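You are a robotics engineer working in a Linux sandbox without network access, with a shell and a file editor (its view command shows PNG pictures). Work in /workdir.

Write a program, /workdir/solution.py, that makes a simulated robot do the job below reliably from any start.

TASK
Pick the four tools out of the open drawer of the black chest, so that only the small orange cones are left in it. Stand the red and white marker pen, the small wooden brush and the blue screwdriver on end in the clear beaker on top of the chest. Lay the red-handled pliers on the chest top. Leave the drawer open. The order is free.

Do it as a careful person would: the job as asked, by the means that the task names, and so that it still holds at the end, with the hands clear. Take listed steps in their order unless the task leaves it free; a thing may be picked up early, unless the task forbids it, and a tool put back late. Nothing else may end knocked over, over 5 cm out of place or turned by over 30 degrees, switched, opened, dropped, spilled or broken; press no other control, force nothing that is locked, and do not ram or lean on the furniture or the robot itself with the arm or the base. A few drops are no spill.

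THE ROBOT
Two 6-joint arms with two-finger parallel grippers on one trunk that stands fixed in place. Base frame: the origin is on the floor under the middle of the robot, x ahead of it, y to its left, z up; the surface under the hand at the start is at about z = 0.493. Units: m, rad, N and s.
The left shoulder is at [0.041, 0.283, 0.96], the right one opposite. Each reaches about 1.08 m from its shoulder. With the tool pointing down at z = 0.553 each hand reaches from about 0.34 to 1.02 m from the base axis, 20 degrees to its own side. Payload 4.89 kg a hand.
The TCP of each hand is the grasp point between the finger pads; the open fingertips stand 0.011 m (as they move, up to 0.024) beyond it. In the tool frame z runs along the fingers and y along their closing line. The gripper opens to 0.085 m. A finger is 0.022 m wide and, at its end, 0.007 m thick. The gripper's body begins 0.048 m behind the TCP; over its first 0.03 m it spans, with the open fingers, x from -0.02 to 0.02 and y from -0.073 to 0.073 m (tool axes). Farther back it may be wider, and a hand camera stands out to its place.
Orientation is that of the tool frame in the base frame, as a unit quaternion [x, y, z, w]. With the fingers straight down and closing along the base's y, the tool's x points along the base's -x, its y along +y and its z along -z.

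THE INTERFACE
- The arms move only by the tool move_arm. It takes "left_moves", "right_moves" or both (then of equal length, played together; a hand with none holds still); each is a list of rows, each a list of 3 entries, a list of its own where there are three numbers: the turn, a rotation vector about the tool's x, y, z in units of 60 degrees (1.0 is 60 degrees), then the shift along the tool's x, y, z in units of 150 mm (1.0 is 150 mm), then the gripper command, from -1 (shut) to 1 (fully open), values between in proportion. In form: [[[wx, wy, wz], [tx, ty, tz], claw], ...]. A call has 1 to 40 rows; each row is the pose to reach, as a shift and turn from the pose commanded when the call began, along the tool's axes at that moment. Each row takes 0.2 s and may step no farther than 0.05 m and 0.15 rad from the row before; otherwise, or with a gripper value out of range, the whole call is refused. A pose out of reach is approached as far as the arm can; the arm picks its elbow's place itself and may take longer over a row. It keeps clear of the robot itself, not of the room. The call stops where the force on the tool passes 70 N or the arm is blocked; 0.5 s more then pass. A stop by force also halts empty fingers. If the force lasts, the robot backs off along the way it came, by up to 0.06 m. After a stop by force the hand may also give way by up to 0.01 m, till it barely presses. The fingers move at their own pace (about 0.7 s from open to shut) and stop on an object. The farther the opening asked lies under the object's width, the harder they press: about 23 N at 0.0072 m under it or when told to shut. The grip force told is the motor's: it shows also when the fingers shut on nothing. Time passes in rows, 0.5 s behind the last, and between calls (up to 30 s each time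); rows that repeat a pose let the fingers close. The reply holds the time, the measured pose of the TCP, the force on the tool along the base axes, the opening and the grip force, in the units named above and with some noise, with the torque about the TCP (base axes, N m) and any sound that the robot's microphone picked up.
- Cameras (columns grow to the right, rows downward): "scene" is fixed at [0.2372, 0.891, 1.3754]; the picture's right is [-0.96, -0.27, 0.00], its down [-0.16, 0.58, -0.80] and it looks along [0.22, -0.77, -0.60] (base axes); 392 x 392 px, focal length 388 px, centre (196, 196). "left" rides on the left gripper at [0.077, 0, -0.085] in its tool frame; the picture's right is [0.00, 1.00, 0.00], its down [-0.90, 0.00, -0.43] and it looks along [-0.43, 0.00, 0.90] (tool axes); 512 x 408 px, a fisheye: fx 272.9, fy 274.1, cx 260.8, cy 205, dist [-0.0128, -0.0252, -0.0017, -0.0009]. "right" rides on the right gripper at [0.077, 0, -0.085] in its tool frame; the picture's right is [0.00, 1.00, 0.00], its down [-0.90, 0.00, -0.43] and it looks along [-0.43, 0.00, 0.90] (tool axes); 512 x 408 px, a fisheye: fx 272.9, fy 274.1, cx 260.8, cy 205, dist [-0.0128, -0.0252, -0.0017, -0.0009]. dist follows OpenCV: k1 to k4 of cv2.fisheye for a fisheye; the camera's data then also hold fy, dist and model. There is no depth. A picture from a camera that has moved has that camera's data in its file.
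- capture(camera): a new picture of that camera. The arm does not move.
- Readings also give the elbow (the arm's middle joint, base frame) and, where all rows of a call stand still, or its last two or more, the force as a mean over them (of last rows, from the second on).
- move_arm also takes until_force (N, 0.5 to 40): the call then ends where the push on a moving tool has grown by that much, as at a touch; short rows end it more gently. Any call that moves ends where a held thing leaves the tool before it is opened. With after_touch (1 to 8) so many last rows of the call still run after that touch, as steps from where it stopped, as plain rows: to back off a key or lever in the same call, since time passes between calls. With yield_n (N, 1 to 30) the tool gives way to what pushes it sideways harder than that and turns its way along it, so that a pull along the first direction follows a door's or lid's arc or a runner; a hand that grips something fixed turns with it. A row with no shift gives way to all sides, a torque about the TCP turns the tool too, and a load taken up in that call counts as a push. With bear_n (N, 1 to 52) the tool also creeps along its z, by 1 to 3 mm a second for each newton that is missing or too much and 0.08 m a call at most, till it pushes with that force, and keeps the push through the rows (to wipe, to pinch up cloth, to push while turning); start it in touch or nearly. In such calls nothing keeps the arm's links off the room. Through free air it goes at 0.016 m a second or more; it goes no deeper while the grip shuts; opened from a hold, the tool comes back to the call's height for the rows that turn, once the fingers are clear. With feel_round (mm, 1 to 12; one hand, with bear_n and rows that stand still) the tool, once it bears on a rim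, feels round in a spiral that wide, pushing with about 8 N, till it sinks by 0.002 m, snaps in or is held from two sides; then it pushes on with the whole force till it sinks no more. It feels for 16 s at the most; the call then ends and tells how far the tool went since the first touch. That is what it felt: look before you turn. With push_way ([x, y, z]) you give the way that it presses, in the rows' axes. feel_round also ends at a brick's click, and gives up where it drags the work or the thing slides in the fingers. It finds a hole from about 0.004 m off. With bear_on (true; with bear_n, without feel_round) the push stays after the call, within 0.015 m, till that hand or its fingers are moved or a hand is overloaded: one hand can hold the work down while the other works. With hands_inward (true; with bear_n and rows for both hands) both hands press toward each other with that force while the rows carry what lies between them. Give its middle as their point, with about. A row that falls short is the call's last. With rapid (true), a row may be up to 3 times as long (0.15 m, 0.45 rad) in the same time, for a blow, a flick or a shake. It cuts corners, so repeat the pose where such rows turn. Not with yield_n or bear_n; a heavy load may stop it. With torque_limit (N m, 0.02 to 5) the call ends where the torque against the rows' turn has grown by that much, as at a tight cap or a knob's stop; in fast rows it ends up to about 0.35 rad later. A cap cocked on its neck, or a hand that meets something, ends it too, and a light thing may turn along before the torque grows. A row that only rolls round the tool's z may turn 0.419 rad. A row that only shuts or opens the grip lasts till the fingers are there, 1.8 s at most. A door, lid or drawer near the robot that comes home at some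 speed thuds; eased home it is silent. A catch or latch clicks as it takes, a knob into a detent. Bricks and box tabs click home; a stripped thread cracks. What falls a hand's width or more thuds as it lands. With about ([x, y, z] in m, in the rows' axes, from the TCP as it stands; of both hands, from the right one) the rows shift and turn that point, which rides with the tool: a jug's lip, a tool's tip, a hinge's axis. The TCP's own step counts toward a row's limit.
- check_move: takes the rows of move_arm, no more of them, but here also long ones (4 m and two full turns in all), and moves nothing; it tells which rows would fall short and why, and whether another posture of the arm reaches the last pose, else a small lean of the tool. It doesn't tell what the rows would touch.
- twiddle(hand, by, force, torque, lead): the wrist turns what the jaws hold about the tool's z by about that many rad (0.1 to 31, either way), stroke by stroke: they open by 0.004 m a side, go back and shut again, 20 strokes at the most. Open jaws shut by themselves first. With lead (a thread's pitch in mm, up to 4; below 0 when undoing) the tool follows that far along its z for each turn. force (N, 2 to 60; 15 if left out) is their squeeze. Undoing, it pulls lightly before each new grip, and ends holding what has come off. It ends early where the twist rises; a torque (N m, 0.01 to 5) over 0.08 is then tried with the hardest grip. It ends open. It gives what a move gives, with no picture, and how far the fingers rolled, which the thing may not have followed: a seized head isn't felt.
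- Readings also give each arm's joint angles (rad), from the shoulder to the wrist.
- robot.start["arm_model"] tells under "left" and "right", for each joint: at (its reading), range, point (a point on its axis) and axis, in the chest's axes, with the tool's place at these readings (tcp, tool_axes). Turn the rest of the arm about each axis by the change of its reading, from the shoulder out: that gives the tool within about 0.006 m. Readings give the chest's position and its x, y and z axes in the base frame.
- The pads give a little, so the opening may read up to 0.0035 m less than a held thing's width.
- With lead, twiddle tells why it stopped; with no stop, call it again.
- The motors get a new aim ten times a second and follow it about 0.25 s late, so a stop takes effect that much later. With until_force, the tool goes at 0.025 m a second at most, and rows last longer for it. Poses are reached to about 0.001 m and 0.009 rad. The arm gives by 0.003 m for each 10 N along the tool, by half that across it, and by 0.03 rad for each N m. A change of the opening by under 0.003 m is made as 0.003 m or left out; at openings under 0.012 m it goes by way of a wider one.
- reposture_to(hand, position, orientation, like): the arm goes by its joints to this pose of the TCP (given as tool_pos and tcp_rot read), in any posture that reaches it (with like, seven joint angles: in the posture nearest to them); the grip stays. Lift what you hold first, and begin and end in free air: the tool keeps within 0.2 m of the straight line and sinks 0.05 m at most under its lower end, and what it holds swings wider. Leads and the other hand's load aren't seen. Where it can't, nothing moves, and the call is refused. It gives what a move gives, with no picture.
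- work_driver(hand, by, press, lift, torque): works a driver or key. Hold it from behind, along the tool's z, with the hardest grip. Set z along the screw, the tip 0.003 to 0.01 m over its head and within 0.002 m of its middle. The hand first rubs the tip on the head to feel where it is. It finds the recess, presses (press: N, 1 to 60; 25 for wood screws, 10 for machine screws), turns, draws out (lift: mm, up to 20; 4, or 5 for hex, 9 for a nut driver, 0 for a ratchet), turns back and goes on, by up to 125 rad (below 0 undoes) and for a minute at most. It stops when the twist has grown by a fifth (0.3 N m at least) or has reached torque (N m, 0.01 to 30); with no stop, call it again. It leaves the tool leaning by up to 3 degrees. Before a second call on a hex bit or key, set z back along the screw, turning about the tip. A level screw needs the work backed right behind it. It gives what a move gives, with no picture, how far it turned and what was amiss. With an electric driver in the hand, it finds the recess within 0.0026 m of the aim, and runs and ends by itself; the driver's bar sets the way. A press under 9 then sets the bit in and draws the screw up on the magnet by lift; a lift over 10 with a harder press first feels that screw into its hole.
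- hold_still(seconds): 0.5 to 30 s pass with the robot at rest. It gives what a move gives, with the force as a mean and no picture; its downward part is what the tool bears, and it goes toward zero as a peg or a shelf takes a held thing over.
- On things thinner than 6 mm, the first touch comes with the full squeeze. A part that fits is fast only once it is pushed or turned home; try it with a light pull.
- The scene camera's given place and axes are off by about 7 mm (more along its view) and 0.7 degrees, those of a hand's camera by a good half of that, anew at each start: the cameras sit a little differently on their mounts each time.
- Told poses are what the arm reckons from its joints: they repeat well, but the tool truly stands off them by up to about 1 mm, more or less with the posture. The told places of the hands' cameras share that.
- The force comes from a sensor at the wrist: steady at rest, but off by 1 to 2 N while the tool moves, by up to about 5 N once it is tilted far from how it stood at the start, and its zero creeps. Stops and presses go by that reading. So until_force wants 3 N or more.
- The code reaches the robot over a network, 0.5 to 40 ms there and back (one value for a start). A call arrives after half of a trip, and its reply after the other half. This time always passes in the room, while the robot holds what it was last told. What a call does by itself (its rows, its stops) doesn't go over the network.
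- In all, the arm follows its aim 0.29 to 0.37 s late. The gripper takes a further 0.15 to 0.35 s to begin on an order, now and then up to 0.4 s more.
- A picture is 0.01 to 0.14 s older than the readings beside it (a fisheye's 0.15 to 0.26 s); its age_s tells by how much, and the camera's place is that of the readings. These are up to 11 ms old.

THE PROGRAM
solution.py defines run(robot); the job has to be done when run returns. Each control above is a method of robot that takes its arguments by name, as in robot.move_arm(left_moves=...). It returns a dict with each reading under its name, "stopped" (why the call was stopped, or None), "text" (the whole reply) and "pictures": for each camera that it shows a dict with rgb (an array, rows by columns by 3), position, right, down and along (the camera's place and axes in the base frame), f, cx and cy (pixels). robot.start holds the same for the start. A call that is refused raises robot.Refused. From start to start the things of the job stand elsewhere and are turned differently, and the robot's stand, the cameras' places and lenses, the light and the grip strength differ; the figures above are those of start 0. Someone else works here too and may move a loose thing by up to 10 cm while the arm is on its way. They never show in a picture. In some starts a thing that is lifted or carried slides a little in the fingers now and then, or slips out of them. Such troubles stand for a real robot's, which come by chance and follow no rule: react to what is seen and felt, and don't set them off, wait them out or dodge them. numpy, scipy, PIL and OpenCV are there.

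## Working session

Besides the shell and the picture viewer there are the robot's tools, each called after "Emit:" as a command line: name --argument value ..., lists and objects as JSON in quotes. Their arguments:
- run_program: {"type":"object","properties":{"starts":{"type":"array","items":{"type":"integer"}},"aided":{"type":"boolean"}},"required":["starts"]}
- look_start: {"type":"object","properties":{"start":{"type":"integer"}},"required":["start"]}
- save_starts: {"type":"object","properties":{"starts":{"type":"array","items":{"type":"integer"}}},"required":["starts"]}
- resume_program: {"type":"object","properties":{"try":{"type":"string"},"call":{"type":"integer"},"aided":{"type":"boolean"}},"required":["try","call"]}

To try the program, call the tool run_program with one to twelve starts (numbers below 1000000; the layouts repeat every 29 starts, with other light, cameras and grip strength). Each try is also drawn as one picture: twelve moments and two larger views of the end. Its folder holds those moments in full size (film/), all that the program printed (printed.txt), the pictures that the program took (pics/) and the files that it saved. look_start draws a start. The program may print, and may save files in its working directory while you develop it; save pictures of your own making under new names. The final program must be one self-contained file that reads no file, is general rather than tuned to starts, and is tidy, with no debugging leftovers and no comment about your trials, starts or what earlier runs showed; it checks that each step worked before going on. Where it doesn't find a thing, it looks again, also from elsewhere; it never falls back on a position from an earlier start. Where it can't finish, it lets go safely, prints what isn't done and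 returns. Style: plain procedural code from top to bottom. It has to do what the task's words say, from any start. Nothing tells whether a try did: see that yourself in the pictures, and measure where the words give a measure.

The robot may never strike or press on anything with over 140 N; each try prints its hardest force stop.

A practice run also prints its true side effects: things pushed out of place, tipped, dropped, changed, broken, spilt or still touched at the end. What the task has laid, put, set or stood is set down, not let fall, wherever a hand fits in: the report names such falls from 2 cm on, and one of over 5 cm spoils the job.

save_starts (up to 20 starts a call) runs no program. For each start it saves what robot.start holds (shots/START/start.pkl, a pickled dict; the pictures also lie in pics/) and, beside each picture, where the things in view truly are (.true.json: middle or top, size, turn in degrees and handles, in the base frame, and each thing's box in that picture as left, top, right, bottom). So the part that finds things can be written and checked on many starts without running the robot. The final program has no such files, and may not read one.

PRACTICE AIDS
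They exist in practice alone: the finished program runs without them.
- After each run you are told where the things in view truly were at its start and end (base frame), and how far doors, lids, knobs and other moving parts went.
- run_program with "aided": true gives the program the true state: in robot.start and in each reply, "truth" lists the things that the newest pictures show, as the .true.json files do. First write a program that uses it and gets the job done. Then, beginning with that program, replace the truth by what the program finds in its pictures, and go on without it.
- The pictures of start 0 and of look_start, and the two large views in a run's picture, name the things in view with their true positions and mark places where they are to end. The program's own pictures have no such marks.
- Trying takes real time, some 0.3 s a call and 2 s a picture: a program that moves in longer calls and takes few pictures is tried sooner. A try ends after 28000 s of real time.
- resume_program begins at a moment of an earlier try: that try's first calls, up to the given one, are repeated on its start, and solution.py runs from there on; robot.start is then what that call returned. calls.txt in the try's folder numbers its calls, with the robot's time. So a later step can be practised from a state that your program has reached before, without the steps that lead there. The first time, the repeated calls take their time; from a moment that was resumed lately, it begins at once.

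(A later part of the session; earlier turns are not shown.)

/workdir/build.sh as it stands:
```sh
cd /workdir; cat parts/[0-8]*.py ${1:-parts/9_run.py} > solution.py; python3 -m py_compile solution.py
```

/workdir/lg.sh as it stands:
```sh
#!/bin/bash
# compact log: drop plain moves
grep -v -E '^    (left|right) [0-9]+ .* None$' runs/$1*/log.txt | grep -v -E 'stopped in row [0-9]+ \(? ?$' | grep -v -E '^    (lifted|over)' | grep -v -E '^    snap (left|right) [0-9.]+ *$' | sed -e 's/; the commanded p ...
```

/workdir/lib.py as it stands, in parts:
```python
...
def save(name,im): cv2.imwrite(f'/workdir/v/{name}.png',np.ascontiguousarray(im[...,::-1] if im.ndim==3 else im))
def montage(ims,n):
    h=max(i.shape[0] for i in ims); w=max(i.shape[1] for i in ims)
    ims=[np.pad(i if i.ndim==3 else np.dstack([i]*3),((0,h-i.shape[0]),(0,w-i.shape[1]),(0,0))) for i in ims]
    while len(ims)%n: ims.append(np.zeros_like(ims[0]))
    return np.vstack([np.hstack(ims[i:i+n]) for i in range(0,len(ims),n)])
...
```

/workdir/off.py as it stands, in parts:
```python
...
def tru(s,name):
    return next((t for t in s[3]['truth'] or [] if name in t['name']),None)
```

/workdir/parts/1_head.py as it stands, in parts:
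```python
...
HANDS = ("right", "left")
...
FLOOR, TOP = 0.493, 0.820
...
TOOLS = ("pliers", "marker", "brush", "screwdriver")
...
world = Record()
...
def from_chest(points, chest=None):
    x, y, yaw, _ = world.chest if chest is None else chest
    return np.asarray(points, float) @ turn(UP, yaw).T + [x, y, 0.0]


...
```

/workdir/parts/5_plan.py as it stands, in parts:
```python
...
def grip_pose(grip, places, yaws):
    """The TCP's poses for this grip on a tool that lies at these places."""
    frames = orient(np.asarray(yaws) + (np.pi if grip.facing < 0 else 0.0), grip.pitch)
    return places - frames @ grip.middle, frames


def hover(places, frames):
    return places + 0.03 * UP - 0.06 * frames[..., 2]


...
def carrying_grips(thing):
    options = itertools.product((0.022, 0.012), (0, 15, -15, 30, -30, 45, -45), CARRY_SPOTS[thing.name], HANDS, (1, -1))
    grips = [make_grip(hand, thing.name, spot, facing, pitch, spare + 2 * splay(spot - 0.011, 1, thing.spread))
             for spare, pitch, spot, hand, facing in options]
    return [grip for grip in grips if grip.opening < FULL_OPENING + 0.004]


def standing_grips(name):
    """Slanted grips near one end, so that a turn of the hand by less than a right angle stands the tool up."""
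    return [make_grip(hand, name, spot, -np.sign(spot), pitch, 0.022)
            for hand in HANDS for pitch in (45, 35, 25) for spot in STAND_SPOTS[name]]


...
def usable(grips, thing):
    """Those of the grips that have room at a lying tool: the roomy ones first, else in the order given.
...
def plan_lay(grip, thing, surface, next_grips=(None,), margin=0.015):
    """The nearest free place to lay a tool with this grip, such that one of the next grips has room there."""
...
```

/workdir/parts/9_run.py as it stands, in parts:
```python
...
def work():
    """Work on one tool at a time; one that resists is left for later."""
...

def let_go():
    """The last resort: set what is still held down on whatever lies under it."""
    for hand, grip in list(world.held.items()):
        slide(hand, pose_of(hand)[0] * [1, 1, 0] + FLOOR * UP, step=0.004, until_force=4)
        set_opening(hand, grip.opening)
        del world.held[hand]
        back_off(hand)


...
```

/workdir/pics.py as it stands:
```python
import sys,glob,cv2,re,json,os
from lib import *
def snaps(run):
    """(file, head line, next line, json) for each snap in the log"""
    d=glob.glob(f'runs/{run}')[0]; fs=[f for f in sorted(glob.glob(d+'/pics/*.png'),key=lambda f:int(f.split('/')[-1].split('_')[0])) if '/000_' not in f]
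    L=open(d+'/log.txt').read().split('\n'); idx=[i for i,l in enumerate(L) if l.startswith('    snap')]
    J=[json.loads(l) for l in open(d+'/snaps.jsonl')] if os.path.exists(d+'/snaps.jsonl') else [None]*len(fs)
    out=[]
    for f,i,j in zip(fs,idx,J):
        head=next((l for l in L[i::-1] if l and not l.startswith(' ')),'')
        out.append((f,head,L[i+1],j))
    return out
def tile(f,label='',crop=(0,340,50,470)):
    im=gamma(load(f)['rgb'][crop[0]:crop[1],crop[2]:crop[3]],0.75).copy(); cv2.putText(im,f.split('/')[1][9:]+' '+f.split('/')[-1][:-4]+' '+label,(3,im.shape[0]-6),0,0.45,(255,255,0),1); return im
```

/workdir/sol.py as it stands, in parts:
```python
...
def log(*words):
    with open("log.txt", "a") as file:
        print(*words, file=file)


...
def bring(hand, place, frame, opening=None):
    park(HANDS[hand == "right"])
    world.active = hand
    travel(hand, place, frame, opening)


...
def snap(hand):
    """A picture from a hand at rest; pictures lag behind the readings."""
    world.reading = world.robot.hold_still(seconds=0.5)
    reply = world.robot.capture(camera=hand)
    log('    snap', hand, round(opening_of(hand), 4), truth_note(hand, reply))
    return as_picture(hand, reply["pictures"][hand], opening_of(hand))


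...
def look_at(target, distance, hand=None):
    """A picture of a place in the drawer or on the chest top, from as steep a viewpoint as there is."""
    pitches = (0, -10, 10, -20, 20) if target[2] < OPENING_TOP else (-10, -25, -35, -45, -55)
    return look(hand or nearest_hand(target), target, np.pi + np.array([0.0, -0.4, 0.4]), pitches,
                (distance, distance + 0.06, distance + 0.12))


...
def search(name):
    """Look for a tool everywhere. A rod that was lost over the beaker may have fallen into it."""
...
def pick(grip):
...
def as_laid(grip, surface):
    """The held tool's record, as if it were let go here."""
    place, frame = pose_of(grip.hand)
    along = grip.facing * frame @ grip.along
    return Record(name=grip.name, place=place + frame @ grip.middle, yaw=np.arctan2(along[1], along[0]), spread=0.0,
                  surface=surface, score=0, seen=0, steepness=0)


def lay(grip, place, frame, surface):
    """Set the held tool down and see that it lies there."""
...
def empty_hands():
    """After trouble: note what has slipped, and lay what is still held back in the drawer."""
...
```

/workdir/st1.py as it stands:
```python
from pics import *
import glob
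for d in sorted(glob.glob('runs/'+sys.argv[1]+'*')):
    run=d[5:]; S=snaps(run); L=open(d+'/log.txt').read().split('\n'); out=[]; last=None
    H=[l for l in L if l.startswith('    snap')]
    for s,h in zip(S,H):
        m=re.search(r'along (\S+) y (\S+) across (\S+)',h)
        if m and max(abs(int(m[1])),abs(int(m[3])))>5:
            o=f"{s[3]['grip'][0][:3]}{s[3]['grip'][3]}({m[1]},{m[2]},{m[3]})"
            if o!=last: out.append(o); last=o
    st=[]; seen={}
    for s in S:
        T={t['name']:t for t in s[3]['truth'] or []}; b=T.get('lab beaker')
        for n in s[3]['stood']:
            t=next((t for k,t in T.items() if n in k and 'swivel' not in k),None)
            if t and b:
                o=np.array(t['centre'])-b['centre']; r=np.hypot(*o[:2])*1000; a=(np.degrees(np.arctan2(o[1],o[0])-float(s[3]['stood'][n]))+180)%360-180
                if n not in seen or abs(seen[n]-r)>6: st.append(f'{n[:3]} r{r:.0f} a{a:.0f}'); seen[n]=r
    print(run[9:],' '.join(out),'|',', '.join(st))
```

Emit:
run_program --starts '[59,61,74,77,78,21,22,26,28,2,27,14]' --aided true

```text
start 59: the program ran to its end; ended at 874 s after 316 calls; force stops 0; side effects: none; picture: runs/013_start59/film.png
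truly, at the start (base frame, m): precision screwdriver middle [0.618, -0.185, 0.5], turned -90.0 degrees; lab beaker middle [1.046, -0.101, 0.867], turned 129.0 degrees; dusting brush middle [0.802, 0.035, 0.498], turned -116.0 degrees; marker pen middle [0.586, 0.236, 0.502], turned 51.0 degrees; pliers middle [0.814, -0.164, 0.501], turned 127.0 degrees; black chest top top [1.055, 0.255, 0.82], turned -90.0 degrees
truly, at the end (base frame, m): precision screwdriver middle [1.052, -0.106, 0.889], turned -30.0 degrees; lab beaker middle [1.046, -0.101, 0.867], turned 129.0 degrees; dusting brush middle [1.06, -0.101, 0.886], turned 15.0 degrees; marker pen middle [1.05, -0.08, 0.891], turned -107.0 degrees; pliers middle [0.923, 0.088, 0.828], turned 105.0 degrees; black chest top top [1.055, 0.255, 0.82], turned -90.0 degrees
truly, parts that move: top black chest drawer slides from 0 (shut) to 343 (open) mm: 0 at the start, 0 to 0 on the way, 0 at the end; second black chest drawer slides from 0 (shut) to 343 (open) mm: 340 at the start, 339.9 to 340 on the way, 339.9 at the end; screwdriver swivel top turns from 0 (shut) to 360 (open) degrees: 0 at the start, -3.8 to 0.5 on the way, -3.8 at the end; third black chest drawer slides from 0 (shut) to 343 (open) mm: 0 at the start, 0 to 0 on the way, 0 at the end
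the fingers missed the pliers
the marker slipped out of the fingers
the marker slipped out of the fingers
the screwdriver slipped out of the fingers
the right hand stopped on its way: stopped in row 11 (right hand): the held thing left the tool; the commanded pose is now the measured one
the screwdriver slipped out of the fingers
the screwdriver slipped out of the fingers

start 61: the program ran to its end; ended at 844 s after 305 calls; force stops 0; side effects: none; picture: runs/013_start61/film.png
truly, at the start (base frame, m): precision screwdriver middle [0.619, -0.185, 0.5], turned -90.0 degrees; lab beaker middle [0.933, -0.331, 0.867], turned 134.0 degrees; dusting brush middle [0.777, 0.213, 0.498], turned 84.0 degrees; marker pen middle [0.612, 0.157, 0.502], turned 176.0 degrees; pliers middle [0.668, -0.126, 0.501], turned 174.0 degrees; black chest top top [1.055, 0.255, 0.82], turned -90.0 degrees
truly, at the end (base frame, m): precision screwdriver middle [0.941, -0.325, 0.89], turned -64.0 degrees; lab beaker middle [0.933, -0.331, 0.867], turned 134.0 degrees; pliers middle [0.959, -0.088, 0.828], turned 165.0 degrees; black chest top top [1.055, 0.255, 0.82], turned -90.0 degrees
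truly, parts that move: screwdriver swivel top turns from 0 (shut) to 360 (open) degrees: 0 at the start, -7.3 to 0 on the way, -7.3 at the end; top black chest drawer slides from 0 (shut) to 343 (open) mm: 0 at the start, 0 to 0 on the way, 0 at the end; second black chest drawer slides from 0 (shut) to 343 (open) mm: 340 at the start, 340 to 340 on the way, 340 at the end; third black chest drawer slides from 0 (shut) to 343 (open) mm: 0 at the start, 0 to 0 on the way, 0 at the end
the fingers did not meet the surface beside the marker
the marker slipped out of the fingers
the brush slipped out of the fingers
the right hand stopped on its way: stopped in row 8 (right hand): the held thing left the tool; the commanded pose is now the measured one
the right hand stopped on its way: stopped in row 6 (right hand): the held thing left the tool; the commanded pose is now the measured one
the left hand stopped on its way: stopped in row 12 (left hand): the held thing left the tool; the commanded pose is now the measured one

start 74: the program ran to its end; ended at 882 s after 305 calls; force stops 0; side effects: none; picture: runs/013_start74/film.png
truly, at the start (base frame, m): precision screwdriver middle [0.618, -0.135, 0.5], turned -90.0 degrees; lab beaker middle [0.941, -0.065, 0.867], turned 18.0 degrees; dusting brush middle [0.815, 0.261, 0.498], turned -124.0 degrees; marker pen middle [0.599, 0.249, 0.502], turned -54.0 degrees; pliers middle [0.851, -0.116, 0.501], turned 77.0 degrees; black chest top top [1.055, 0.305, 0.82], turned -90.0 degrees
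truly, at the end (base frame, m): precision screwdriver middle [0.915, -0.072, 0.898], turned -68.0 degrees; lab beaker middle [0.941, -0.065, 0.867], turned 18.0 degrees; dusting brush middle [0.957, -0.081, 0.889], turned -73.0 degrees; marker pen middle [0.946, -0.046, 0.891], turned -103.0 degrees; pliers middle [0.921, 0.166, 0.828], turned 105.0 degrees; black chest top top [1.055, 0.305, 0.82], turned -90.0 degrees
truly, parts that move: screwdriver swivel top turns from 0 (shut) to 360 (open) degrees: 0 at the start, -0.5 to 0 on the way, -0.5 at the end; top black chest drawer slides from 0 (shut) to 343 (open) mm: 0 at the start, 0 to 0 on the way, 0 at the end; second black chest drawer slides from 0 (shut) to 343 (open) mm: 340 at the start, 340 to 340.3 on the way, 340.3 at the end; white cupboard door turns from 0 (shut) to 108 (open) degrees: 0 at the start, 0 to 0 on the way, 0 at the end
the marker slipped out of the fingers
the right hand stopped on its way: stopped in row 39 (right hand): the held thing left the tool; the commanded pose is now the measured one
the screwdriver slipped out of the fingers
the screwdriver slipped out of the fingers

start 77: the program ran to its end; ended at 702 s after 251 calls; force stops 0; side effects: none; picture: runs/013_start77/film.png
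truly, at the start (base frame, m): precision screwdriver middle [0.568, -0.185, 0.5], turned -90.0 degrees; lab beaker middle [0.94, -0.306, 0.867], turned 55.0 degrees; dusting brush middle [0.769, 0.243, 0.498], turned -144.0 degrees; marker pen middle [0.567, 0.166, 0.502], turned -89.0 degrees; pliers middle [0.761, 0.083, 0.501], turned 80.0 degrees; black chest top top [1.005, 0.255, 0.82], turned -90.0 degrees
truly, at the end (base frame, m): precision screwdriver middle [0.949, -0.303, 0.888], turned -118.0 degrees; lab beaker middle [0.94, -0.306, 0.867], turned 55.0 degrees; marker pen middle [0.949, -0.287, 0.891], turned -104.0 degrees; pliers middle [0.87, 0.085, 0.828], turned 90.0 degrees; black chest top top [1.005, 0.255, 0.82], turned -90.0 degrees
truly, parts that move: top black chest drawer slides from 0 (shut) to 343 (open) mm: 0 at the start, 0 to 0 on the way, 0 at the end; second black chest drawer slides from 0 (shut) to 343 (open) mm: 340 at the start, 340 to 340.2 on the way, 340.2 at the end; screwdriver swivel top turns from 0 (shut) to 360 (open) degrees: 0 at the start, 0 to 0 on the way, -0 at the end; third black chest drawer slides from 0 (shut) to 343 (open) mm: 0 at the start, 0 to 0 on the way, 0 at the end
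the right hand stopped on its way: stopped in row 8 (right hand): the held thing left the tool; the commanded pose is now the measured one
the screwdriver slipped out of the fingers

start 78: the program ran to its end; ended at 878 s after 298 calls; force stops 0; side effects: none; picture: runs/013_start78/film.png
truly, at the start (base frame, m): precision screwdriver middle [0.619, -0.185, 0.5], turned -90.0 degrees; lab beaker middle [0.899, -0.244, 0.867], turned -155.0 degrees; dusting brush middle [0.607, 0.351, 0.498], turned -166.0 degrees; marker pen middle [0.589, 0.229, 0.502], turned 50.0 degrees; pliers middle [0.797, 0.171, 0.501], turned -108.0 degrees; black chest top top [1.055, 0.255, 0.82], turned -90.0 degrees
truly, at the end (base frame, m): precision screwdriver middle [0.906, -0.248, 0.889], turned -135.0 degrees; lab beaker middle [0.899, -0.244, 0.867], turned -155.0 degrees; marker pen middle [0.902, -0.226, 0.891], turned -113.0 degrees; pliers middle [0.929, 0.12, 0.828], turned -134.0 degrees; black chest top top [1.055, 0.255, 0.82], turned -90.0 degrees
truly, parts that move: screwdriver swivel top turns from 0 (shut) to 360 (open) degrees: 0 at the start, -2.6 to 0.6 on the way, 0.6 at the end; top black chest drawer slides from 0 (shut) to 343 (open) mm: 0 at the start, 0 to 0 on the way, -0 at the end; second black chest drawer slides from 0 (shut) to 343 (open) mm: 340 at the start, 340 to 340.2 on the way, 340.1 at the end; third black chest drawer slides from 0 (shut) to 343 (open) mm: 0 at the start, 0 to 0 on the way, 0 at the end
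the fingers missed the marker
the right hand stopped on its way: stopped in row 8 (right hand): the held thing left the tool; the commanded pose is now the measured one
the marker slipped out of the fingers
the right hand stopped on its way: stopped in row 35 (right hand): the held thing left the tool; the commanded pose is now the measured one
the left hand stopped on its way: stopped in row 5 (left hand): the held thing left the tool; the commanded pose is now the measured one

start 21: the program ran to its end; ended at 561 s after 197 calls; force stops 0; side effects: none; picture: runs/013_start21/film.png
truly, at the start (base frame, m): precision screwdriver middle [0.618, -0.135, 0.5], turned -90.0 degrees; lab beaker middle [0.954, -0.118, 0.867], turned 59.0 degrees; dusting brush middle [0.732, 0.355, 0.498], turned 66.0 degrees; marker pen middle [0.602, 0.18, 0.502], turned 15.0 degrees; pliers middle [0.786, -0.051, 0.501], turned -131.0 degrees; black chest top top [1.055, 0.305, 0.82], turned -90.0 degrees
truly, at the end (base frame, m): precision screwdriver middle [0.962, -0.12, 0.888], turned -90.0 degrees; lab beaker middle [0.954, -0.118, 0.867], turned 59.0 degrees; dusting brush middle [0.967, -0.111, 0.884], turned 83.0 degrees; marker pen middle [0.956, -0.097, 0.891], turned -94.0 degrees; pliers middle [0.927, 0.111, 0.828], turned -135.0 degrees; black chest top top [1.055, 0.305, 0.82], turned -90.0 degrees
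truly, parts that move: screwdriver swivel top turns from 0 (shut) to 360 (open) degrees: 0 at the start, 0 to 1.4 on the way, 1.4 at the end; top black chest drawer slides from 0 (shut) to 343 (open) mm: 0 at the start, 0 to 0 on the way, 0 at the end; second black chest drawer slides from 0 (shut) to 343 (open) mm: 340 at the start, 340 to 340 on the way, 340 at the end; third black chest drawer slides from 0 (shut) to 343 (open) mm: 0 at the start, 0 to 0 on the way, 0 at the end

start 22: the program ran to its end; ended at 566 s after 198 calls; force stops 0; side effects: none; picture: runs/013_start22/film.png
truly, at the start (base frame, m): precision screwdriver middle [0.618, -0.185, 0.5], turned -90.0 degrees; lab beaker middle [1.0, -0.282, 0.867], turned -165.0 degrees; dusting brush middle [0.715, 0.235, 0.498], turned 175.0 degrees; marker pen middle [0.602, 0.158, 0.502], turned 158.0 degrees; pliers middle [0.819, 0.034, 0.501], turned 121.0 degrees; black chest top top [1.055, 0.255, 0.82], turned -90.0 degrees
truly, at the end (base frame, m): precision screwdriver middle [0.973, -0.279, 0.897], turned -126.0 degrees; lab beaker middle [1.0, -0.282, 0.867], turned -165.0 degrees; dusting brush middle [1.007, -0.306, 0.89], turned -171.0 degrees; marker pen middle [1.01, -0.268, 0.891], turned -147.0 degrees; pliers middle [0.921, -0.004, 0.828], turned 90.0 degrees; black chest top top [1.055, 0.255, 0.82], turned -90.0 degrees
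truly, parts that move: top black chest drawer slides from 0 (shut) to 343 (open) mm: 0 at the start, 0 to 0 on the way, 0 at the end; second black chest drawer slides from 0 (shut) to 343 (open) mm: 340 at the start, 340 to 340.1 on the way, 340.1 at the end; screwdriver swivel top turns from 0 (shut) to 360 (open) degrees: 0 at the start, 0 to 0 on the way, -0 at the end
the fingers missed the pliers

start 26: the program ran to its end; ended at 1217 s after 433 calls; force stops 0; side effects: none; picture: runs/013_start26/film.png
truly, at the start (base frame, m): precision screwdriver middle [0.568, -0.235, 0.5], turned -90.0 degrees; lab beaker middle [1.002, -0.249, 0.867], turned 144.0 degrees; dusting brush middle [0.748, 0.154, 0.498], turned 12.0 degrees; marker pen middle [0.545, 0.139, 0.502], turned -144.0 degrees; pliers middle [0.75, -0.236, 0.501], turned -68.0 degrees; black chest top top [1.005, 0.205, 0.82], turned -90.0 degrees
truly, at the end (base frame, m): precision screwdriver middle [1.023, -0.251, 0.889], turned -28.0 degrees; lab beaker middle [1.001, -0.248, 0.867], turned 149.0 degrees; pliers middle [0.874, -0.053, 0.828], turned -59.0 degrees; black chest top top [1.005, 0.205, 0.82], turned -90.0 degrees
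truly, parts that move: top black chest drawer slides from 0 (shut) to 343 (open) mm: 0 at the start, 0 to 0 on the way, 0 at the end; second black chest drawer slides from 0 (shut) to 343 (open) mm: 340 at the start, 340 to 340 on the way, 340 at the end; screwdriver swivel top turns from 0 (shut) to 360 (open) degrees: 0 at the start, -2.7 to 6.9 on the way, -2.5 at the end; third black chest drawer slides from 0 (shut) to 343 (open) mm: 0 at the start, 0 to 0 on the way, 0 at the end
the fingers missed the marker
the marker slipped out of the fingers
the right hand stopped on its way: stopped in row 8 (right hand): the held thing left the tool; the commanded pose is now the measured one
the screwdriver is not to be seen
the screwdriver does not go into the beaker

start 28: the program ran to its end; ended at 563 s after 197 calls; force stops 0; side effects: none; picture: runs/013_start28/film.png
truly, at the start (base frame, m): precision screwdriver middle [0.568, -0.185, 0.5], turned -90.0 degrees; lab beaker middle [0.855, -0.248, 0.867], turned 133.0 degrees; dusting brush middle [0.66, 0.322, 0.498], turned 10.0 degrees; marker pen middle [0.523, 0.224, 0.502], turned 61.0 degrees; pliers middle [0.739, 0.096, 0.501], turned 112.0 degrees; black chest top top [1.005, 0.255, 0.82], turned -90.0 degrees
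truly, at the end (base frame, m): precision screwdriver middle [0.829, -0.254, 0.897], turned -78.0 degrees; lab beaker middle [0.855, -0.248, 0.867], turned 133.0 degrees; dusting brush middle [0.866, -0.267, 0.889], turned -76.0 degrees; marker pen middle [0.858, -0.228, 0.891], turned -113.0 degrees; pliers middle [0.869, 0.091, 0.828], turned 105.0 degrees; black chest top top [1.005, 0.255, 0.82], turned -90.0 degrees
truly, parts that move: screwdriver swivel top turns from 0 (shut) to 360 (open) degrees: 0 at the start, 0 to 0 on the way, 0 at the end; top black chest drawer slides from 0 (shut) to 343 (open) mm: 0 at the start, 0 to 0 on the way, 0 at the end; second black chest drawer slides from 0 (shut) to 343 (open) mm: 340 at the start, 340 to 340 on the way, 340 at the end; third black chest drawer slides from 0 (shut) to 343 (open) mm: 0 at the start, 0 to 0 on the way, 0 at the end

start 2: the program ran to its end; ended at 774 s after 270 calls; force stops 0; side effects: none; picture: runs/013_start2/film.png
truly, at the start (base frame, m): precision screwdriver middle [0.618, -0.185, 0.5], turned -90.0 degrees; lab beaker middle [1.059, -0.23, 0.867], turned 82.0 degrees; dusting brush middle [0.674, 0.365, 0.498], turned -120.0 degrees; marker pen middle [0.612, 0.159, 0.502], turned 156.0 degrees; pliers middle [0.758, 0.065, 0.501], turned 96.0 degrees; black chest top top [1.055, 0.255, 0.82], turned -90.0 degrees
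truly, at the end (base frame, m): precision screwdriver middle [1.066, -0.227, 0.887], turned -120.0 degrees; lab beaker middle [1.058, -0.23, 0.867], turned 82.0 degrees; dusting brush middle [1.045, -0.211, 0.889], turned 122.0 degrees; marker pen middle [1.069, -0.212, 0.891], turned -120.0 degrees; pliers middle [0.922, 0.06, 0.828], turned 90.0 degrees; black chest top top [1.055, 0.255, 0.82], turned -90.0 degrees
truly, parts that move: top black chest drawer slides from 0 (shut) to 343 (open) mm: 0 at the start, 0 to 0 on the way, 0 at the end; second black chest drawer slides from 0 (shut) to 343 (open) mm: 340 at the start, 340 to 340 on the way, 340 at the end; screwdriver swivel top turns from 0 (shut) to 360 (open) degrees: 0 at the start, 0 to 0 on the way, -0 at the end; third black chest drawer slides from 0 (shut) to 343 (open) mm: 0 at the start, 0 to 0 on the way, 0 at the end
the marker slipped out of the fingers
the right hand stopped on its way: stopped in row 6 (right hand): the held thing left the tool; the commanded pose is now the measured one
the right hand stopped on its way: stopped in row 37 (right hand): the held thing left the tool; the commanded pose is now the measured one

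start 27: the program ran to its end; ended at 533 s after 192 calls; force stops 0; side effects: none; picture: runs/013_start27/film.png
truly, at the start (base frame, m): precision screwdriver middle [0.568, -0.185, 0.5], turned -90.0 degrees; lab beaker middle [1.017, 0.006, 0.867], turned 160.0 degrees; dusting brush middle [0.705, 0.192, 0.498], turned -11.0 degrees; marker pen middle [0.524, 0.196, 0.502], turned -101.0 degrees; pliers middle [0.731, -0.128, 0.501], turned 8.0 degrees; black chest top top [1.005, 0.255, 0.82], turned -90.0 degrees
truly, at the end (base frame, m): precision screwdriver middle [1.016, -0.005, 0.888], turned -56.0 degrees; lab beaker middle [1.017, 0.006, 0.867], turned 160.0 degrees; dusting brush middle [1.001, 0.024, 0.889], turned 115.0 degrees; marker pen middle [1.033, -0.002, 0.891], turned 155.0 degrees; pliers middle [0.874, -0.153, 0.828], turned 90.0 degrees; black chest top top [1.005, 0.255, 0.82], turned -90.0 degrees
truly, parts that move: top black chest drawer slides from 0 (shut) to 343 (open) mm: 0 at the start, 0 to 0 on the way, 0 at the end; second black chest drawer slides from 0 (shut) to 343 (open) mm: 340 at the start, 340 to 340 on the way, 340 at the end; screwdriver swivel top turns from 0 (shut) to 360 (open) degrees: 0 at the start, 0 to 1.3 on the way, 1.3 at the end; third black chest drawer slides from 0 (shut) to 343 (open) mm: 0 at the start, 0 to 0 on the way, 0 at the end

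start 14: the program ran to its end; ended at 1386 s after 470 calls; force stops 1, the hardest at 70 N; side effects: none; picture: runs/013_start14/film.png
truly, at the start (base frame, m): precision screwdriver middle [0.618, -0.235, 0.5], turned -90.0 degrees; lab beaker middle [0.986, -0.355, 0.867], turned 167.0 degrees; dusting brush middle [0.748, 0.205, 0.498], turned 16.0 degrees; marker pen middle [0.598, 0.158, 0.502], turned -46.0 degrees; pliers middle [0.798, -0.006, 0.501], turned 93.0 degrees; black chest top top [1.055, 0.205, 0.82], turned -90.0 degrees
truly, at the end (base frame, m): precision screwdriver middle [0.94, 0.036, 0.826], turned -39.0 degrees; lab beaker middle [0.986, -0.355, 0.867], turned 167.0 degrees; dusting brush middle [0.97, -0.371, 0.889], turned -153.0 degrees; marker pen middle [1.003, -0.356, 0.891], turned 151.0 degrees; pliers middle [0.918, 0.153, 0.828], turned 90.0 degrees; black chest top top [1.055, 0.205, 0.82], turned -90.0 degrees
truly, parts that move: top black chest drawer slides from 0 (shut) to 343 (open) mm: 0 at the start, 0 to 0 on the way, 0 at the end; second black chest drawer slides from 0 (shut) to 343 (open) mm: 340 at the start, 339.9 to 340.1 on the way, 339.9 at the end; screwdriver swivel top turns from 0 (shut) to 360 (open) degrees: 0 at the start, -0.1 to 0 on the way, -0.1 at the end; third black chest drawer slides from 0 (shut) to 343 (open) mm: 0 at the start, 0 to 0 on the way, 0 at the end
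the brush slipped out of the fingers
the right hand stopped on its way: stopped in row 3 (right hand): the held thing left the tool; the commanded pose is now the measured one
the screwdriver lies otherwise than planned
the right hand stopped on its way: stopped in row 10 (right hand): the held thing left the tool; the commanded pose is now the measured one
the screwdriver is not where it was
the screwdriver is not where it was
the screwdriver is not where it was
the screwdriver is not where it was
the screwdriver is not where it was
the screwdriver is not where it was
the screwdriver is not where it was
the screwdriver is not where it was
the screwdriver is not where it was
the screwdriver is not where it was
the screwdriver is not where it was
the screwdriver is not where it was
the screwdriver is not where it was
the screwdriver is not where it was
the screwdriver is not where it was
the screwdriver is not where it was
the screwdriver is not where it was
the screwdriver is not where it was
not done: the screwdriver
```

```bash
cd /workdir && python3 st1.py 013 && for s in 61 77 78 26; do echo == $s; ./lg.sh 013_start$s 130 | grep -E 'seat|plan|stand|TROUBLE|pick' | tail -$([ $s = 26 ] && echo 44 || echo 9); done
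```

```text
14  | mar r17 a-23, bru r23 a-19
2 scr35(-7,0,-0) scr35(-8,1,-0) scr35(-8,0,0) scr35(-8,1,-0) | mar r19 a2, bru r24 a13, scr r9 a160
21 scr35(-6,2,1) scr35(-6,1,1) | mar r21 a1, bru r25 a3, bru r15 a85, scr r8 a147
22 scr45(-6,-0,0) scr45(-6,-1,0) | mar r17 a16, bru r25 a-7, scr r27 a0
26 scr45(-14,1,0) scr45(-15,0,1) scr45(-15,-0,1) scr45(-15,1,0) scr45(-14,-0,1) scr45(-15,0,1) scr45(-14,0,1) scr45(-15,1,1) scr35(-15,0,0) scr35(-14,1,0) scr35(-14,0,-0) | mar r20 a4, bru r22 a-21, mar r13 a39, bru r9 a-4, scr r22 a12
27 scr45(-6,-0,0) scr45(-6,-0,1) | mar r18 a2, bru r24 a-12, scr r11 a61
28 scr45(-6,1,0) | mar r20 a9, bru r22 a-12, scr r27 a1
59  | mar r21 a1, bru r20 a-13, bru r14 a57, scr r8 a122
61 scr45(-6,-1,0) scr45(-6,0,1) | mar r16 a-6, bru r22 a-13, scr r10 a-104
74  | mar r20 a-7, bru r23 a-7, scr r27 a-7
77 scr35(-7,1,0) scr35(-8,0,1) | mar r19 a11, bru r23 a3, scr r9 a146
78  | mar r18 a8, bru r22 a-12, scr r8 a138
== 61
  standing brush 0.42 [('mar', True, np.float64(0.5)), ('scr', False, np.float64(0.28))]
pick scr left 0.0 -0.03 -1 0.0335
TROUBLE the left hand stopped on its way: stopped in row 12 (left hand): the held thing left the tool
pick scr right 0.0 0.02 1 0.034
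pick scr right 45.0 -0.05 1.0 0.0345
  seat 0 3
  plan [ -9. 141. 150.] 0.0128
  stand 0.0030
  standing scr 0.5 [('mar', True, np.float64(0.48)), ('bru', True, np.float64(0.04))]
== 77
  standing brush 0.45 [('mar', True, np.float64(0.5)), ('scr', False, np.float64(0.2))]
pick scr right 0.0 -0.03 -1 0.0335
pick scr right 45.0 -0.05 1.0 0.0345
TROUBLE the scr slipped out of the fingers
pick scr right 35.0 -0.05 1.0 0.0345
  seat -3 1
  plan [ -7. 233. 240.] 0.0094
  stand 2.6148e-05
  standing scr 0.5 [('mar', True, np.float64(0.5)), ('bru', True, np.float64(0.44))]
== 78
  standing brush 0.41 [('mar', True, np.float64(0.5)), ('scr', False, np.float64(0.02))]
pick scr left 0.0 -0.03 -1 0.0335
TROUBLE the left hand stopped on its way: stopped in row 5 (left hand): the held thing left the tool
pick scr left 0.0 0.02 -1 0.034
pick scr right 45.0 -0.05 1.0 0.0345
  seat -1 1
  plan [ 12. 192. 180.] 0.0113
  stand 0.0030
  standing scr 0.5 [('mar', True, np.float64(0.46)), ('bru', True, np.float64(0.27))]
== 26
pick pliers right 45.0 -0.015 1 0.0729
pick marker left 0.0 -0.025 -1 0.038
pick marker right 45.0 -0.054 1.0 0.038
TROUBLE the fingers missed the marker
pick marker right 35.0 -0.054 1.0 0.038
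TROUBLE the marker slipped out of the fingers
pick marker right 35.0 -0.054 1.0 0.038
  seat 1 4
  plan [-4. 56. 60.] 0.0148
  stand 0.0016
  standing marker 0.5 [('scr', False, np.float64(0.12)), ('bru', False, np.float64(0.13))]
pick brush right -15.0 -0.04 -1 0.0288
pick brush right 45.0 0.054 -1.0 0.036
  seat -1 0
  plan [-20. 280. 300.] 0.0114
  stand 0.0019
  standing brush 0.45 [('mar', True, np.float64(0.5)), ('scr', False, np.float64(0.09))]
pick scr left 0.0 -0.03 -1 0.0335
pick scr right 45.0 -0.05 1.0 0.0345
TROUBLE the right hand stopped on its way: stopped in row 8 (right hand): the held thing left the tool
TROUBLE the scr is not to be seen
pick scr left 15.0 -0.03 1 0.0335
pick scr right 45.0 -0.05 1.0 0.0345
  seat -1 1
  plan [ -5. 175. 180.] 0.0113
  stand None
  seat -1 1
  plan [ -5. 115. 120.] 0.0122
  stand None
  seat -1 1
  plan [-35. 235. 270.] 0.0117
  stand None
  seat -1 1
  plan [-20. 160. 180.] 0.0113
  stand None
TROUBLE the scr does not go into the beaker
pick scr right 35.0 -0.05 1.0 0.0345
  seat 0 1
  plan [-5. 85. 90.] 0.0071
  stand None
  seat 0 1
  plan [-20. -20.   0.] -0.0021
  stand -0.0109
  standing scr 0.35 [('mar', True, np.float64(0.5)), ('bru', True, np.float64(0.24))]
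```

```bash
cd /workdir && ./lg.sh 013_start14 170 | awk '/pick scr/{f=1} f' | head -50
```

```text
pick scr right 0.0 0.02 -1 0.034
    see scr:0.91/1.00/1.00/0.00@[ 0.6155 -0.2348],179 5 6
TROUBLE the scr lies otherwise than planned
pick scr left 0.0 -0.03 -1 0.0335
    see scr:0.95/1.00/0.88/0.00@[ 0.6149 -0.2349],180 6 6
  early 0.0001
  lay 2.1739e-08
    see scr:0.99/1.00/0.88/0.00@[0.6313 0.2022],106 0 6
pick scr right 45.0 -0.05 1.0 0.0345
    see scr:1.00/1.00/0.88/0.00@[0.6319 0.2042],105 0 6
  early 0.0005
    right 24 {} t 591 [ 0.8689 -0.0433  1.084 ] [-0.2  0.   0.6] 0.0 stopped in row 10 (right hand): the held thing left the tool
TROUBLE the right hand stopped on its way: stopped in row 10 (right hand): the held thing left the tool
    see 0 6
    see 0 6
    see scr:0.77/1.00/0.87/0.00@[0.9478 0.0453],51 0 6
pick scr right 45.0 -0.05 1.0 0.0345
    see 0 6
TROUBLE the scr is not where it was
    see 0 6
    see scr:0.76/1.00/0.87/0.00@[0.9482 0.046 ],51 0 6
pick scr right 45.0 -0.05 1.0 0.0345
    see 0 6
TROUBLE the scr is not where it was
    see 0 6
    see scr:0.77/1.00/0.87/0.00@[0.9475 0.0446],50 0 6
pick scr right 45.0 -0.05 1.0 0.0345
    see 0 6
TROUBLE the scr is not where it was
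    see 0 6
    see scr:0.77/1.00/0.87/0.00@[0.9478 0.0451],51 0 6
pick scr right 45.0 -0.05 1.0 0.0345
    see 0 6
TROUBLE the scr is not where it was
    see 0 6
    see scr:0.77/1.00/0.87/0.00@[0.948  0.0454],51 0 6
pick scr right 45.0 -0.05 1.0 0.0345
    see 0 6
TROUBLE the scr is not where it was
    see 0 6
    see scr:0.76/1.00/0.87/0.00@[0.9477 0.0451],51 0 6
pick scr right 45.0 -0.05 1.0 0.0345
    see 0 6
TROUBLE the scr is not where it was
    see 0 6
    see scr:0.76/1.00/0.87/0.00@[0.9476 0.0446],50 0 6
pick scr right 45.0 -0.05 1.0 0.0345
    see 0 6
TROUBLE the scr is not where it was
    see 0 6
```

```bash
cd /workdir && cat > a5.py <<'EOF'
from off import *
S=snaps('013_start14'); k=[i for i,s in enumerate(S) if '0.9478 0.0453' in s[2]][0]
ims=[tile(S[i][0],'',(0,408,0,512)) for i in (k,k+1)]
S=snaps('013_start26'); c=[i for i,s in enumerate(S) if s[3]['grip'] and s[3]['grip'][0]=='screwdriver']
ims+=[tile(S[i][0],'',(0,408,0,512)) for i in (c[0]-1,c[0])]
for i in range(c[0]-3,c[0]+1): print(S[i][0][-14:],S[i][2][:100],tru(S[i],'precision'))
save('a5',montage(ims,2))
EOF
python3 a5.py;  ./lg.sh 013_start26 130 | awk '/pick scr/{f=1} f' | head -42; grep -h 'force' runs/013_start14/log.txt | grep -v until | cut -c1-220 | head -3
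```

```text
s/363_left.png     see screwdriver:0.84/1.00/1.00/0.00@[0.9452 0.1142],17 0 6 {'name': 'precision screwdriver', 'centre': [0.937, 0.112, 0.826], 'size': [0.012, 0.012, 0.113], 'yaw': -134.0, 'tilt': 90, 'foot_top_z': [0.82, 0.832]}
s/378_left.png     see screwdriver:0.89/1.00/1.00/0.00@[0.6832 0.1488],90 0 6 {'name': 'precision screwdriver', 'centre': [0.684, 0.135, 0.5], 'size': [0.012, 0.012, 0.113], 'yaw': -84.0, 'tilt': 90, 'foot_top_z': [0.493, 0.506]}
/384_right.png     see screwdriver:0.91/1.00/0.89/0.00@[0.6827 0.1496],89 0 6 {'name': 'precision screwdriver', 'centre': [0.684, 0.135, 0.5], 'size': [0.012, 0.012, 0.113], 'yaw': -84.0, 'tilt': 90, 'foot_top_z': [0.493, 0.506]}
/395_right.png   rim [ 1.001  -0.2477  0.914 ] 0.38 0.17 {'name': 'precision screwdriver', 'centre': [0.899, -0.306, 1.037], 'size': [0.012, 0.012, 0.113], 'yaw': -4.0, 'tilt': 3, 'foot_top_z': [0.981, 1.094]}
pick scr left 0.0 -0.03 -1 0.0335
    see scr:0.93/1.00/0.88/0.00@[ 0.5634 -0.2351],180 6 6
  early -2.8250e-05
  lay 0.0001
    see scr:0.99/1.00/0.88/0.00@[0.5833 0.2045],105 0 6
pick scr right 45.0 -0.05 1.0 0.0345
    see scr:0.99/1.00/0.89/0.00@[0.5832 0.2037],105 0 6
  early 0.0002
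    right 32 {} t 627 [0.8663 0.1048 1.0641] [-2.   0.2 -1.4] 0.0 stopped in row 8 (right hand): the held thing left the tool
TROUBLE the right hand stopped on its way: stopped in row 8 (right hand): the held thing left the tool
    see 0 6
    see 0 6
    see 0 6
    see 0 6
    see 0 6
    see 6 6
    see 0 6
    see 0 6
    see 0 6
    see 0 6
    see 3 6
    see 0 6
    see 0 6
    see 5 6
    see 0 6
    see 2 6
    see 3 6
    see 0 6
    see 6 6
    see 0 6
    see 0 6
    see 0 6
TROUBLE the scr is not to be seen
    see 0 6
    see 0 6
    see 0 6
    see 0 6
    see scr:0.77/1.00/0.60/0.00@[0.9509 0.1125],17 0 6
pick scr left 15.0 -0.03 1 0.0335
    see scr:0.84/1.00/1.00/0.00@[0.9452 0.1142],17 0 6
  early -0.0003
  lay -0.0005
```

View /workdir/v/a5.png

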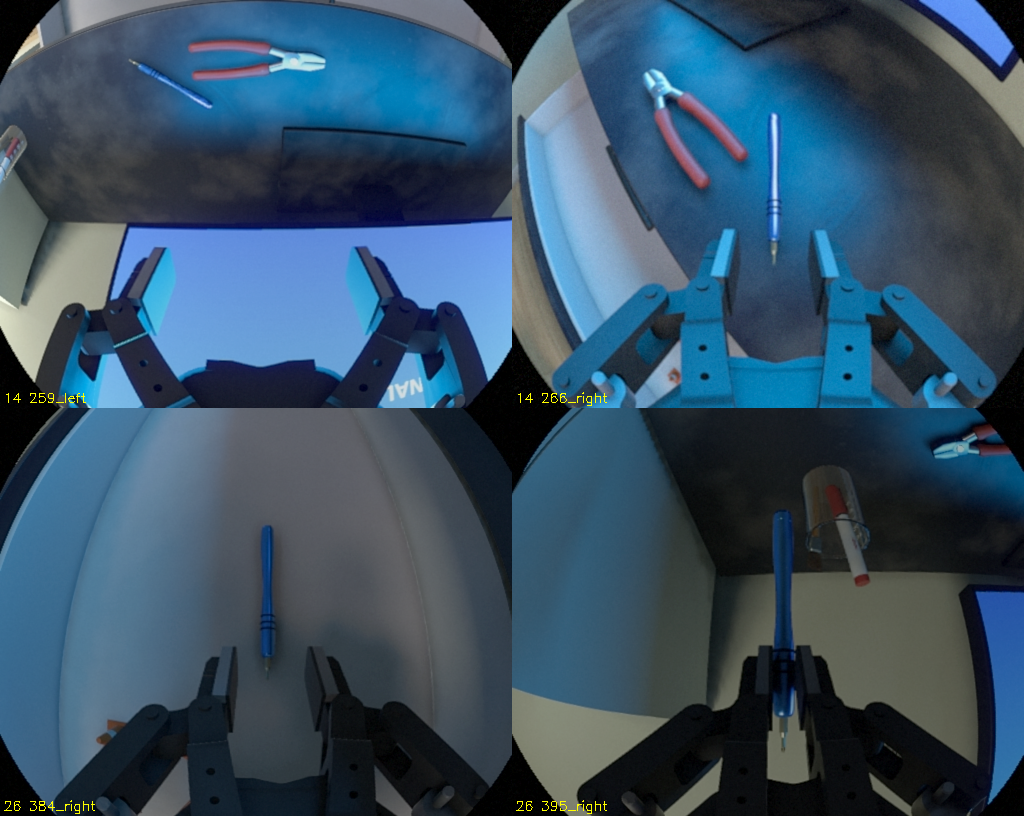

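```bash
cd /workdir && cat t8.py; cat parts/x_drop.py; ls runs | tr '\n' ' '; grep -h -i 'stopped' runs/013_start14/log.txt | grep -v 'left the tool' | grep -v 'stopped in row [0-9]* *(\? *$' | cut -c1-250 | head -5
```

```text
from off import *
# detector on the top: all pictures that see the top
for run in sys.argv[1:]:
    from_run(run); S=snaps(run); k=0
    for s in S:
        if s[3]['grip']: continue
        p=snap_pic(run,s); 
        if to_chest(p.position)[2]<0.95: continue
        on={nm:t for nm in TOOLS for t in [tru(s,nm)] if t and 0.81<t['centre'][2]<0.85 and in_view(p,project(p,t['centre'])) and np.linalg.norm(p.position-t['centre'])<0.45}
        if not on: continue
        k+=1
        if k>7: break
        b=tru(s,'beaker'); world.beaker=np.array(s[3]['beaker'])
        old=dict(LEAST_SCORE); 
        for n in TOOLS: LEAST_SCORE[n]=0.5
        th=spot(p,TOP); LEAST_SCORE.update(old)
        print(run[-2:],s[0].split('/')[-1][:3],'true',[n[:3] for n in on],' '.join(f"{t.name[:3]}:{t.score:.2f}/{t.seen:.2f}/"+(f"{np.linalg.norm(t.place[:2]-on[t.name]['centre'][:2])*1000:.0f}mm" if t.name in on else 'FALSE') for t in th))
# ---------------------------------------------------------------- the job

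def first_pictures():
    return [as_picture(hand, world.robot.start["pictures"][hand], FULL_OPENING) for hand in HANDS]


def get_bearings():
    """Find the chest, the beaker and what lies in the drawer, and calibrate both hand cameras."""
    world.chest, _ = find_chest(first_pictures())
    find_beaker("right")
    overviews = [calibrate(hand, target) for hand, target in zip(HANDS, drawer_overviews())]
    world.chest, _ = find_chest(first_pictures(), world.chest)
    log(world.chest)
    world.lying = {}
    for picture in overviews:
        note(picture)
    world.calibrated = True


def work():
    """Work on one tool at a time; one that resists is left for later."""
    setbacks = dict.fromkeys(TOOLS, 0)
    for _ in range(60):
        open_names = [name for name in TOOLS if name not in world.done and setbacks[name] < 9]
        if not open_names:
            return
        name = min(open_names, key=lambda name: setbacks[name] // 3)
        try:
            empty_hands()
            advance(name)
        except Trouble as trouble:
            print(trouble)
            log('TROUBLE', trouble)
            setbacks[name] += 5 if 'not to be seen' in str(trouble) else 1


def run(robot):
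    world.robot, world.reading, world.active, world.calibrated = robot, robot.start, None, False
    world.base = {h: np.add(robot.start["arm_model"][h]["point"][0], robot.start["chest position"]) for h in HANDS}
    world.mount = {hand: np.zeros(6) for hand in HANDS}
    world.asked = {hand: FULL_OPENING for hand in HANDS}
    world.cones, world.beaker, world.done = [], None, set()
    world.lying, world.last_seen, world.held, world.stood = {}, {}, {}, {}
    get_bearings()
    global stand
    normal = stand
    count = [0]
    def dropping(grip):
        hand = grip.hand
        plan = aim_at_beaker(grip)
        count[0] += 1
        which = (count[0] + int(world.beaker[0] * 1000)) % 3
        place, frame = pose_of(hand) if which == 0 else plan.poses[0]
        if which == 2: place = place - 0.08 * heading(plan.bearing) + [0, 0.06 if to_chest(world.beaker)[1] < -0.4 else -0.06, 0]
        travel(hand, place, frame)
        log('DROP', grip.name, which, to_chest(place + frame @ grip.foot))
        set_opening(hand, 0.06)
        del world.held[hand]
        for target, distance in ((world.beaker - 0.02 * UP, 0.26), (world.beaker * [1, 1, 0] + TOP * UP, 0.36)):
            look_at(target, distance, hand)
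    stand = dropping
    work()
    for y in (-0.4, -0.05): look_at(from_chest([-0.05, y, TOP]), 0.4)
    for y in (-0.52, -0.32, -0.1):
        for x in (-0.1, 0.1): look_at(from_chest([x, y, TOP]), 0.25)
002_start1 004_start13 005_start0 005_start16 005_start24 005_start3 005_start6 005_start8 006_start0 007_start0 008_start16 008_start6 008_start8 009_start34 009_start35 009_start37 009_start45 010_start31 010_start37 010_start52 010_start56 011_start38 011_start40 011_start41 011_start44 012_start59 012_start61 012_start62 012_start65 012_start68 012_start72 012_start74 012_start75 012_start76 012_start77 012_start78 012_start83 013_start14 013_start2 013_start21 013_start22 013_start26 013_start27 013_start28 013_start59 013_start61 013_start74 013_start77 013_start78     right 22 {'until_force': 4} t 375 [0.6625 0.2401 0.526 ] [-0.3  0.2  3.2] 0.0 stopped in row 22 (right hand): the force on the tool passed its limit at 70 N (the readings are from after the stop); the commanded pose is now the measured one
```

```bash
cd /workdir && grep -n -B9 -A14 'passed its limit' runs/013_start14/log.txt | cut -c1-170
```

```text
132-    right 1 {} t 350 [0.7118 0.1934 0.6082] [ 0.2 -0.1  0.1] 0.0288 None
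133-    right 22 {'until_force': 4} t 355 [0.7108 0.1935 0.5219] [-0.1  1.   0.1] 0.0288 None
134-    right 13 {'until_force': 3} t 357 [0.7107 0.1935 0.5175] [1.  1.4 1. ] 0.0288 stopped in row 9 (
135-  early 0.0006677372107178892
136-    right 1 {} t 358 [0.7117 0.1934 0.5185] [0.4 1.3 0.1] 0.0288 None
137-    right 4 {} t 360 [0.7117 0.1935 0.5184] [0.  0.2 0.3] 0.0068 None
138-    right 3 {} t 362 [0.7111 0.1934 0.5305] [ 0.1  0.8 -0.1] 0.0068 None
139-    right 8 {} t 364 [0.7108 0.1935 0.6081] [ 0.2  0.5 -1.1] 0.0068 None
140-    right 24 {} t 370 [0.6623 0.24   0.6077] [ 0.6 -0.1 -0.2] 0.0068 None
141:    right 22 {'until_force': 4} t 375 [0.6625 0.2401 0.526 ] [-0.3  0.2  3.2] 0.0 stopped in row 22 (right hand): the force on the tool passed its limit at 70 N (the 
142-  lay 0.007944529470641282
143-TROUBLE the brush slipped out of the fingers
144-    right 33 {} t 376 [0.6499 0.1959 0.5647] [ 0.3  1.  -0.5] 0.0 stopped in row 3 (right hand): the held thing left the tool; the commanded pose is now the measured 
145-TROUBLE the right hand stopped on its way: stopped in row 3 (right hand): the held thing left the tool; the commanded pose is now the measured one
146-    right 31 {} t 383 [ 0.4599 -0.484   1.1595] [ 0.1  0.9 -0.3] 0.0 None
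147-    left 21 {} t 388 [0.7207 0.2016 0.676 ] [ 0.  -0.7  0.6] 0.0697 None
148-    left 4 {} t 390 [0.7206 0.2016 0.676 ] [-0.2 -0.4  0.6] 0.0851 None
149-    snap left 0.0851 
150-    see brush:0.90/1.00/0.99/0.00@[0.673 0.2  ],286 0 6
151-pick brush right 45.0 0.054 -1.0 0.036
152-    left 21 {} t 398 [0.4592 0.4829 1.1594] [ 0.3 -0.1 -0.2] 0.0851 None
153-    right 32 {} t 405 [0.7008 0.098  0.5902] [ 0.   0.9 -0.7] 0.0 None
154-    right 4 {} t 407 [0.7009 0.0979 0.5899] [-0.4  0.7 -1.1] 0.036 None
155-    snap right 0.036 
```

```bash
cd /workdir && python3 - <<'EOF'
s=open('parts/9_run.py').read()
a=s.index('def work():'); b=s.index('def let_go')
s=s[:a]+'''def work():
    rng = np.random.default_rng(int(world.chest[0] * 1e6))
    for name in ("screwdriver", "brush", "marker"):
        for _ in range(3):
            try:
                empty_hands()
                if name not in world.lying:
                    search(name)
                thing = world.lying[name]
                if thing.surface == TOP:
                    break
                fake = Record(name=name, place=from_chest([rng.uniform(-0.16, -0.02), rng.uniform(-0.3, 0.15), TOP]), yaw=rng.uniform(0, 6.28))
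                for grip in usable(carrying_grips(thing), thing)[:4]:
                    goal = plan_lay(grip, fake, TOP)
                    if goal:
                        pick(grip)
                        fake = None
                        try:
                            lay(grip, *goal, TOP)
                        except Trouble:
                            if world.held or grip.slipped: raise
                            world.lying[name] = Record(**vars(as_laid(grip, TOP)))
                            p, f = goal
                            world.lying[name].place = p + f @ grip.middle
                        break
                else:
                    break
            except Trouble as t:
                print(t)
    log('COLLECT')
    for y in (-0.4, -0.05, 0.3): look_at(from_chest([-0.05, y, TOP]), 0.4)
    for name, thing in list(world.lying.items()):
        if thing.surface == TOP:
            try:
                look_at(thing.place + rng.uniform(-0.08, 0.08, 3) * [1, 1, 0], 0.26)
                look_at(thing.place + rng.uniform(-0.08, 0.08, 3) * [1, 1, 0], 0.26, HANDS[world.active == "right"])
                for grips in (usable(standing_grips(name), thing), usable(carrying_grips(thing), thing)):
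                    for i in rng.permutation(len(grips))[:2]:
                        place, frame = grip_pose(grips[i], thing.place, thing.yaw)
                        bring(grips[i].hand, hover(place, frame), frame, grips[i].opening)
                        snap(grips[i].hand)
                        log('hover', name)
            except Trouble as t:
                print(t)
    world.done = set(TOOLS)


'''+s[b:]
open('parts/x_top.py','w').write(s)
EOF
./build.sh parts/x_top.py && python3 -c "import solution"
```

```text
(no output)
```

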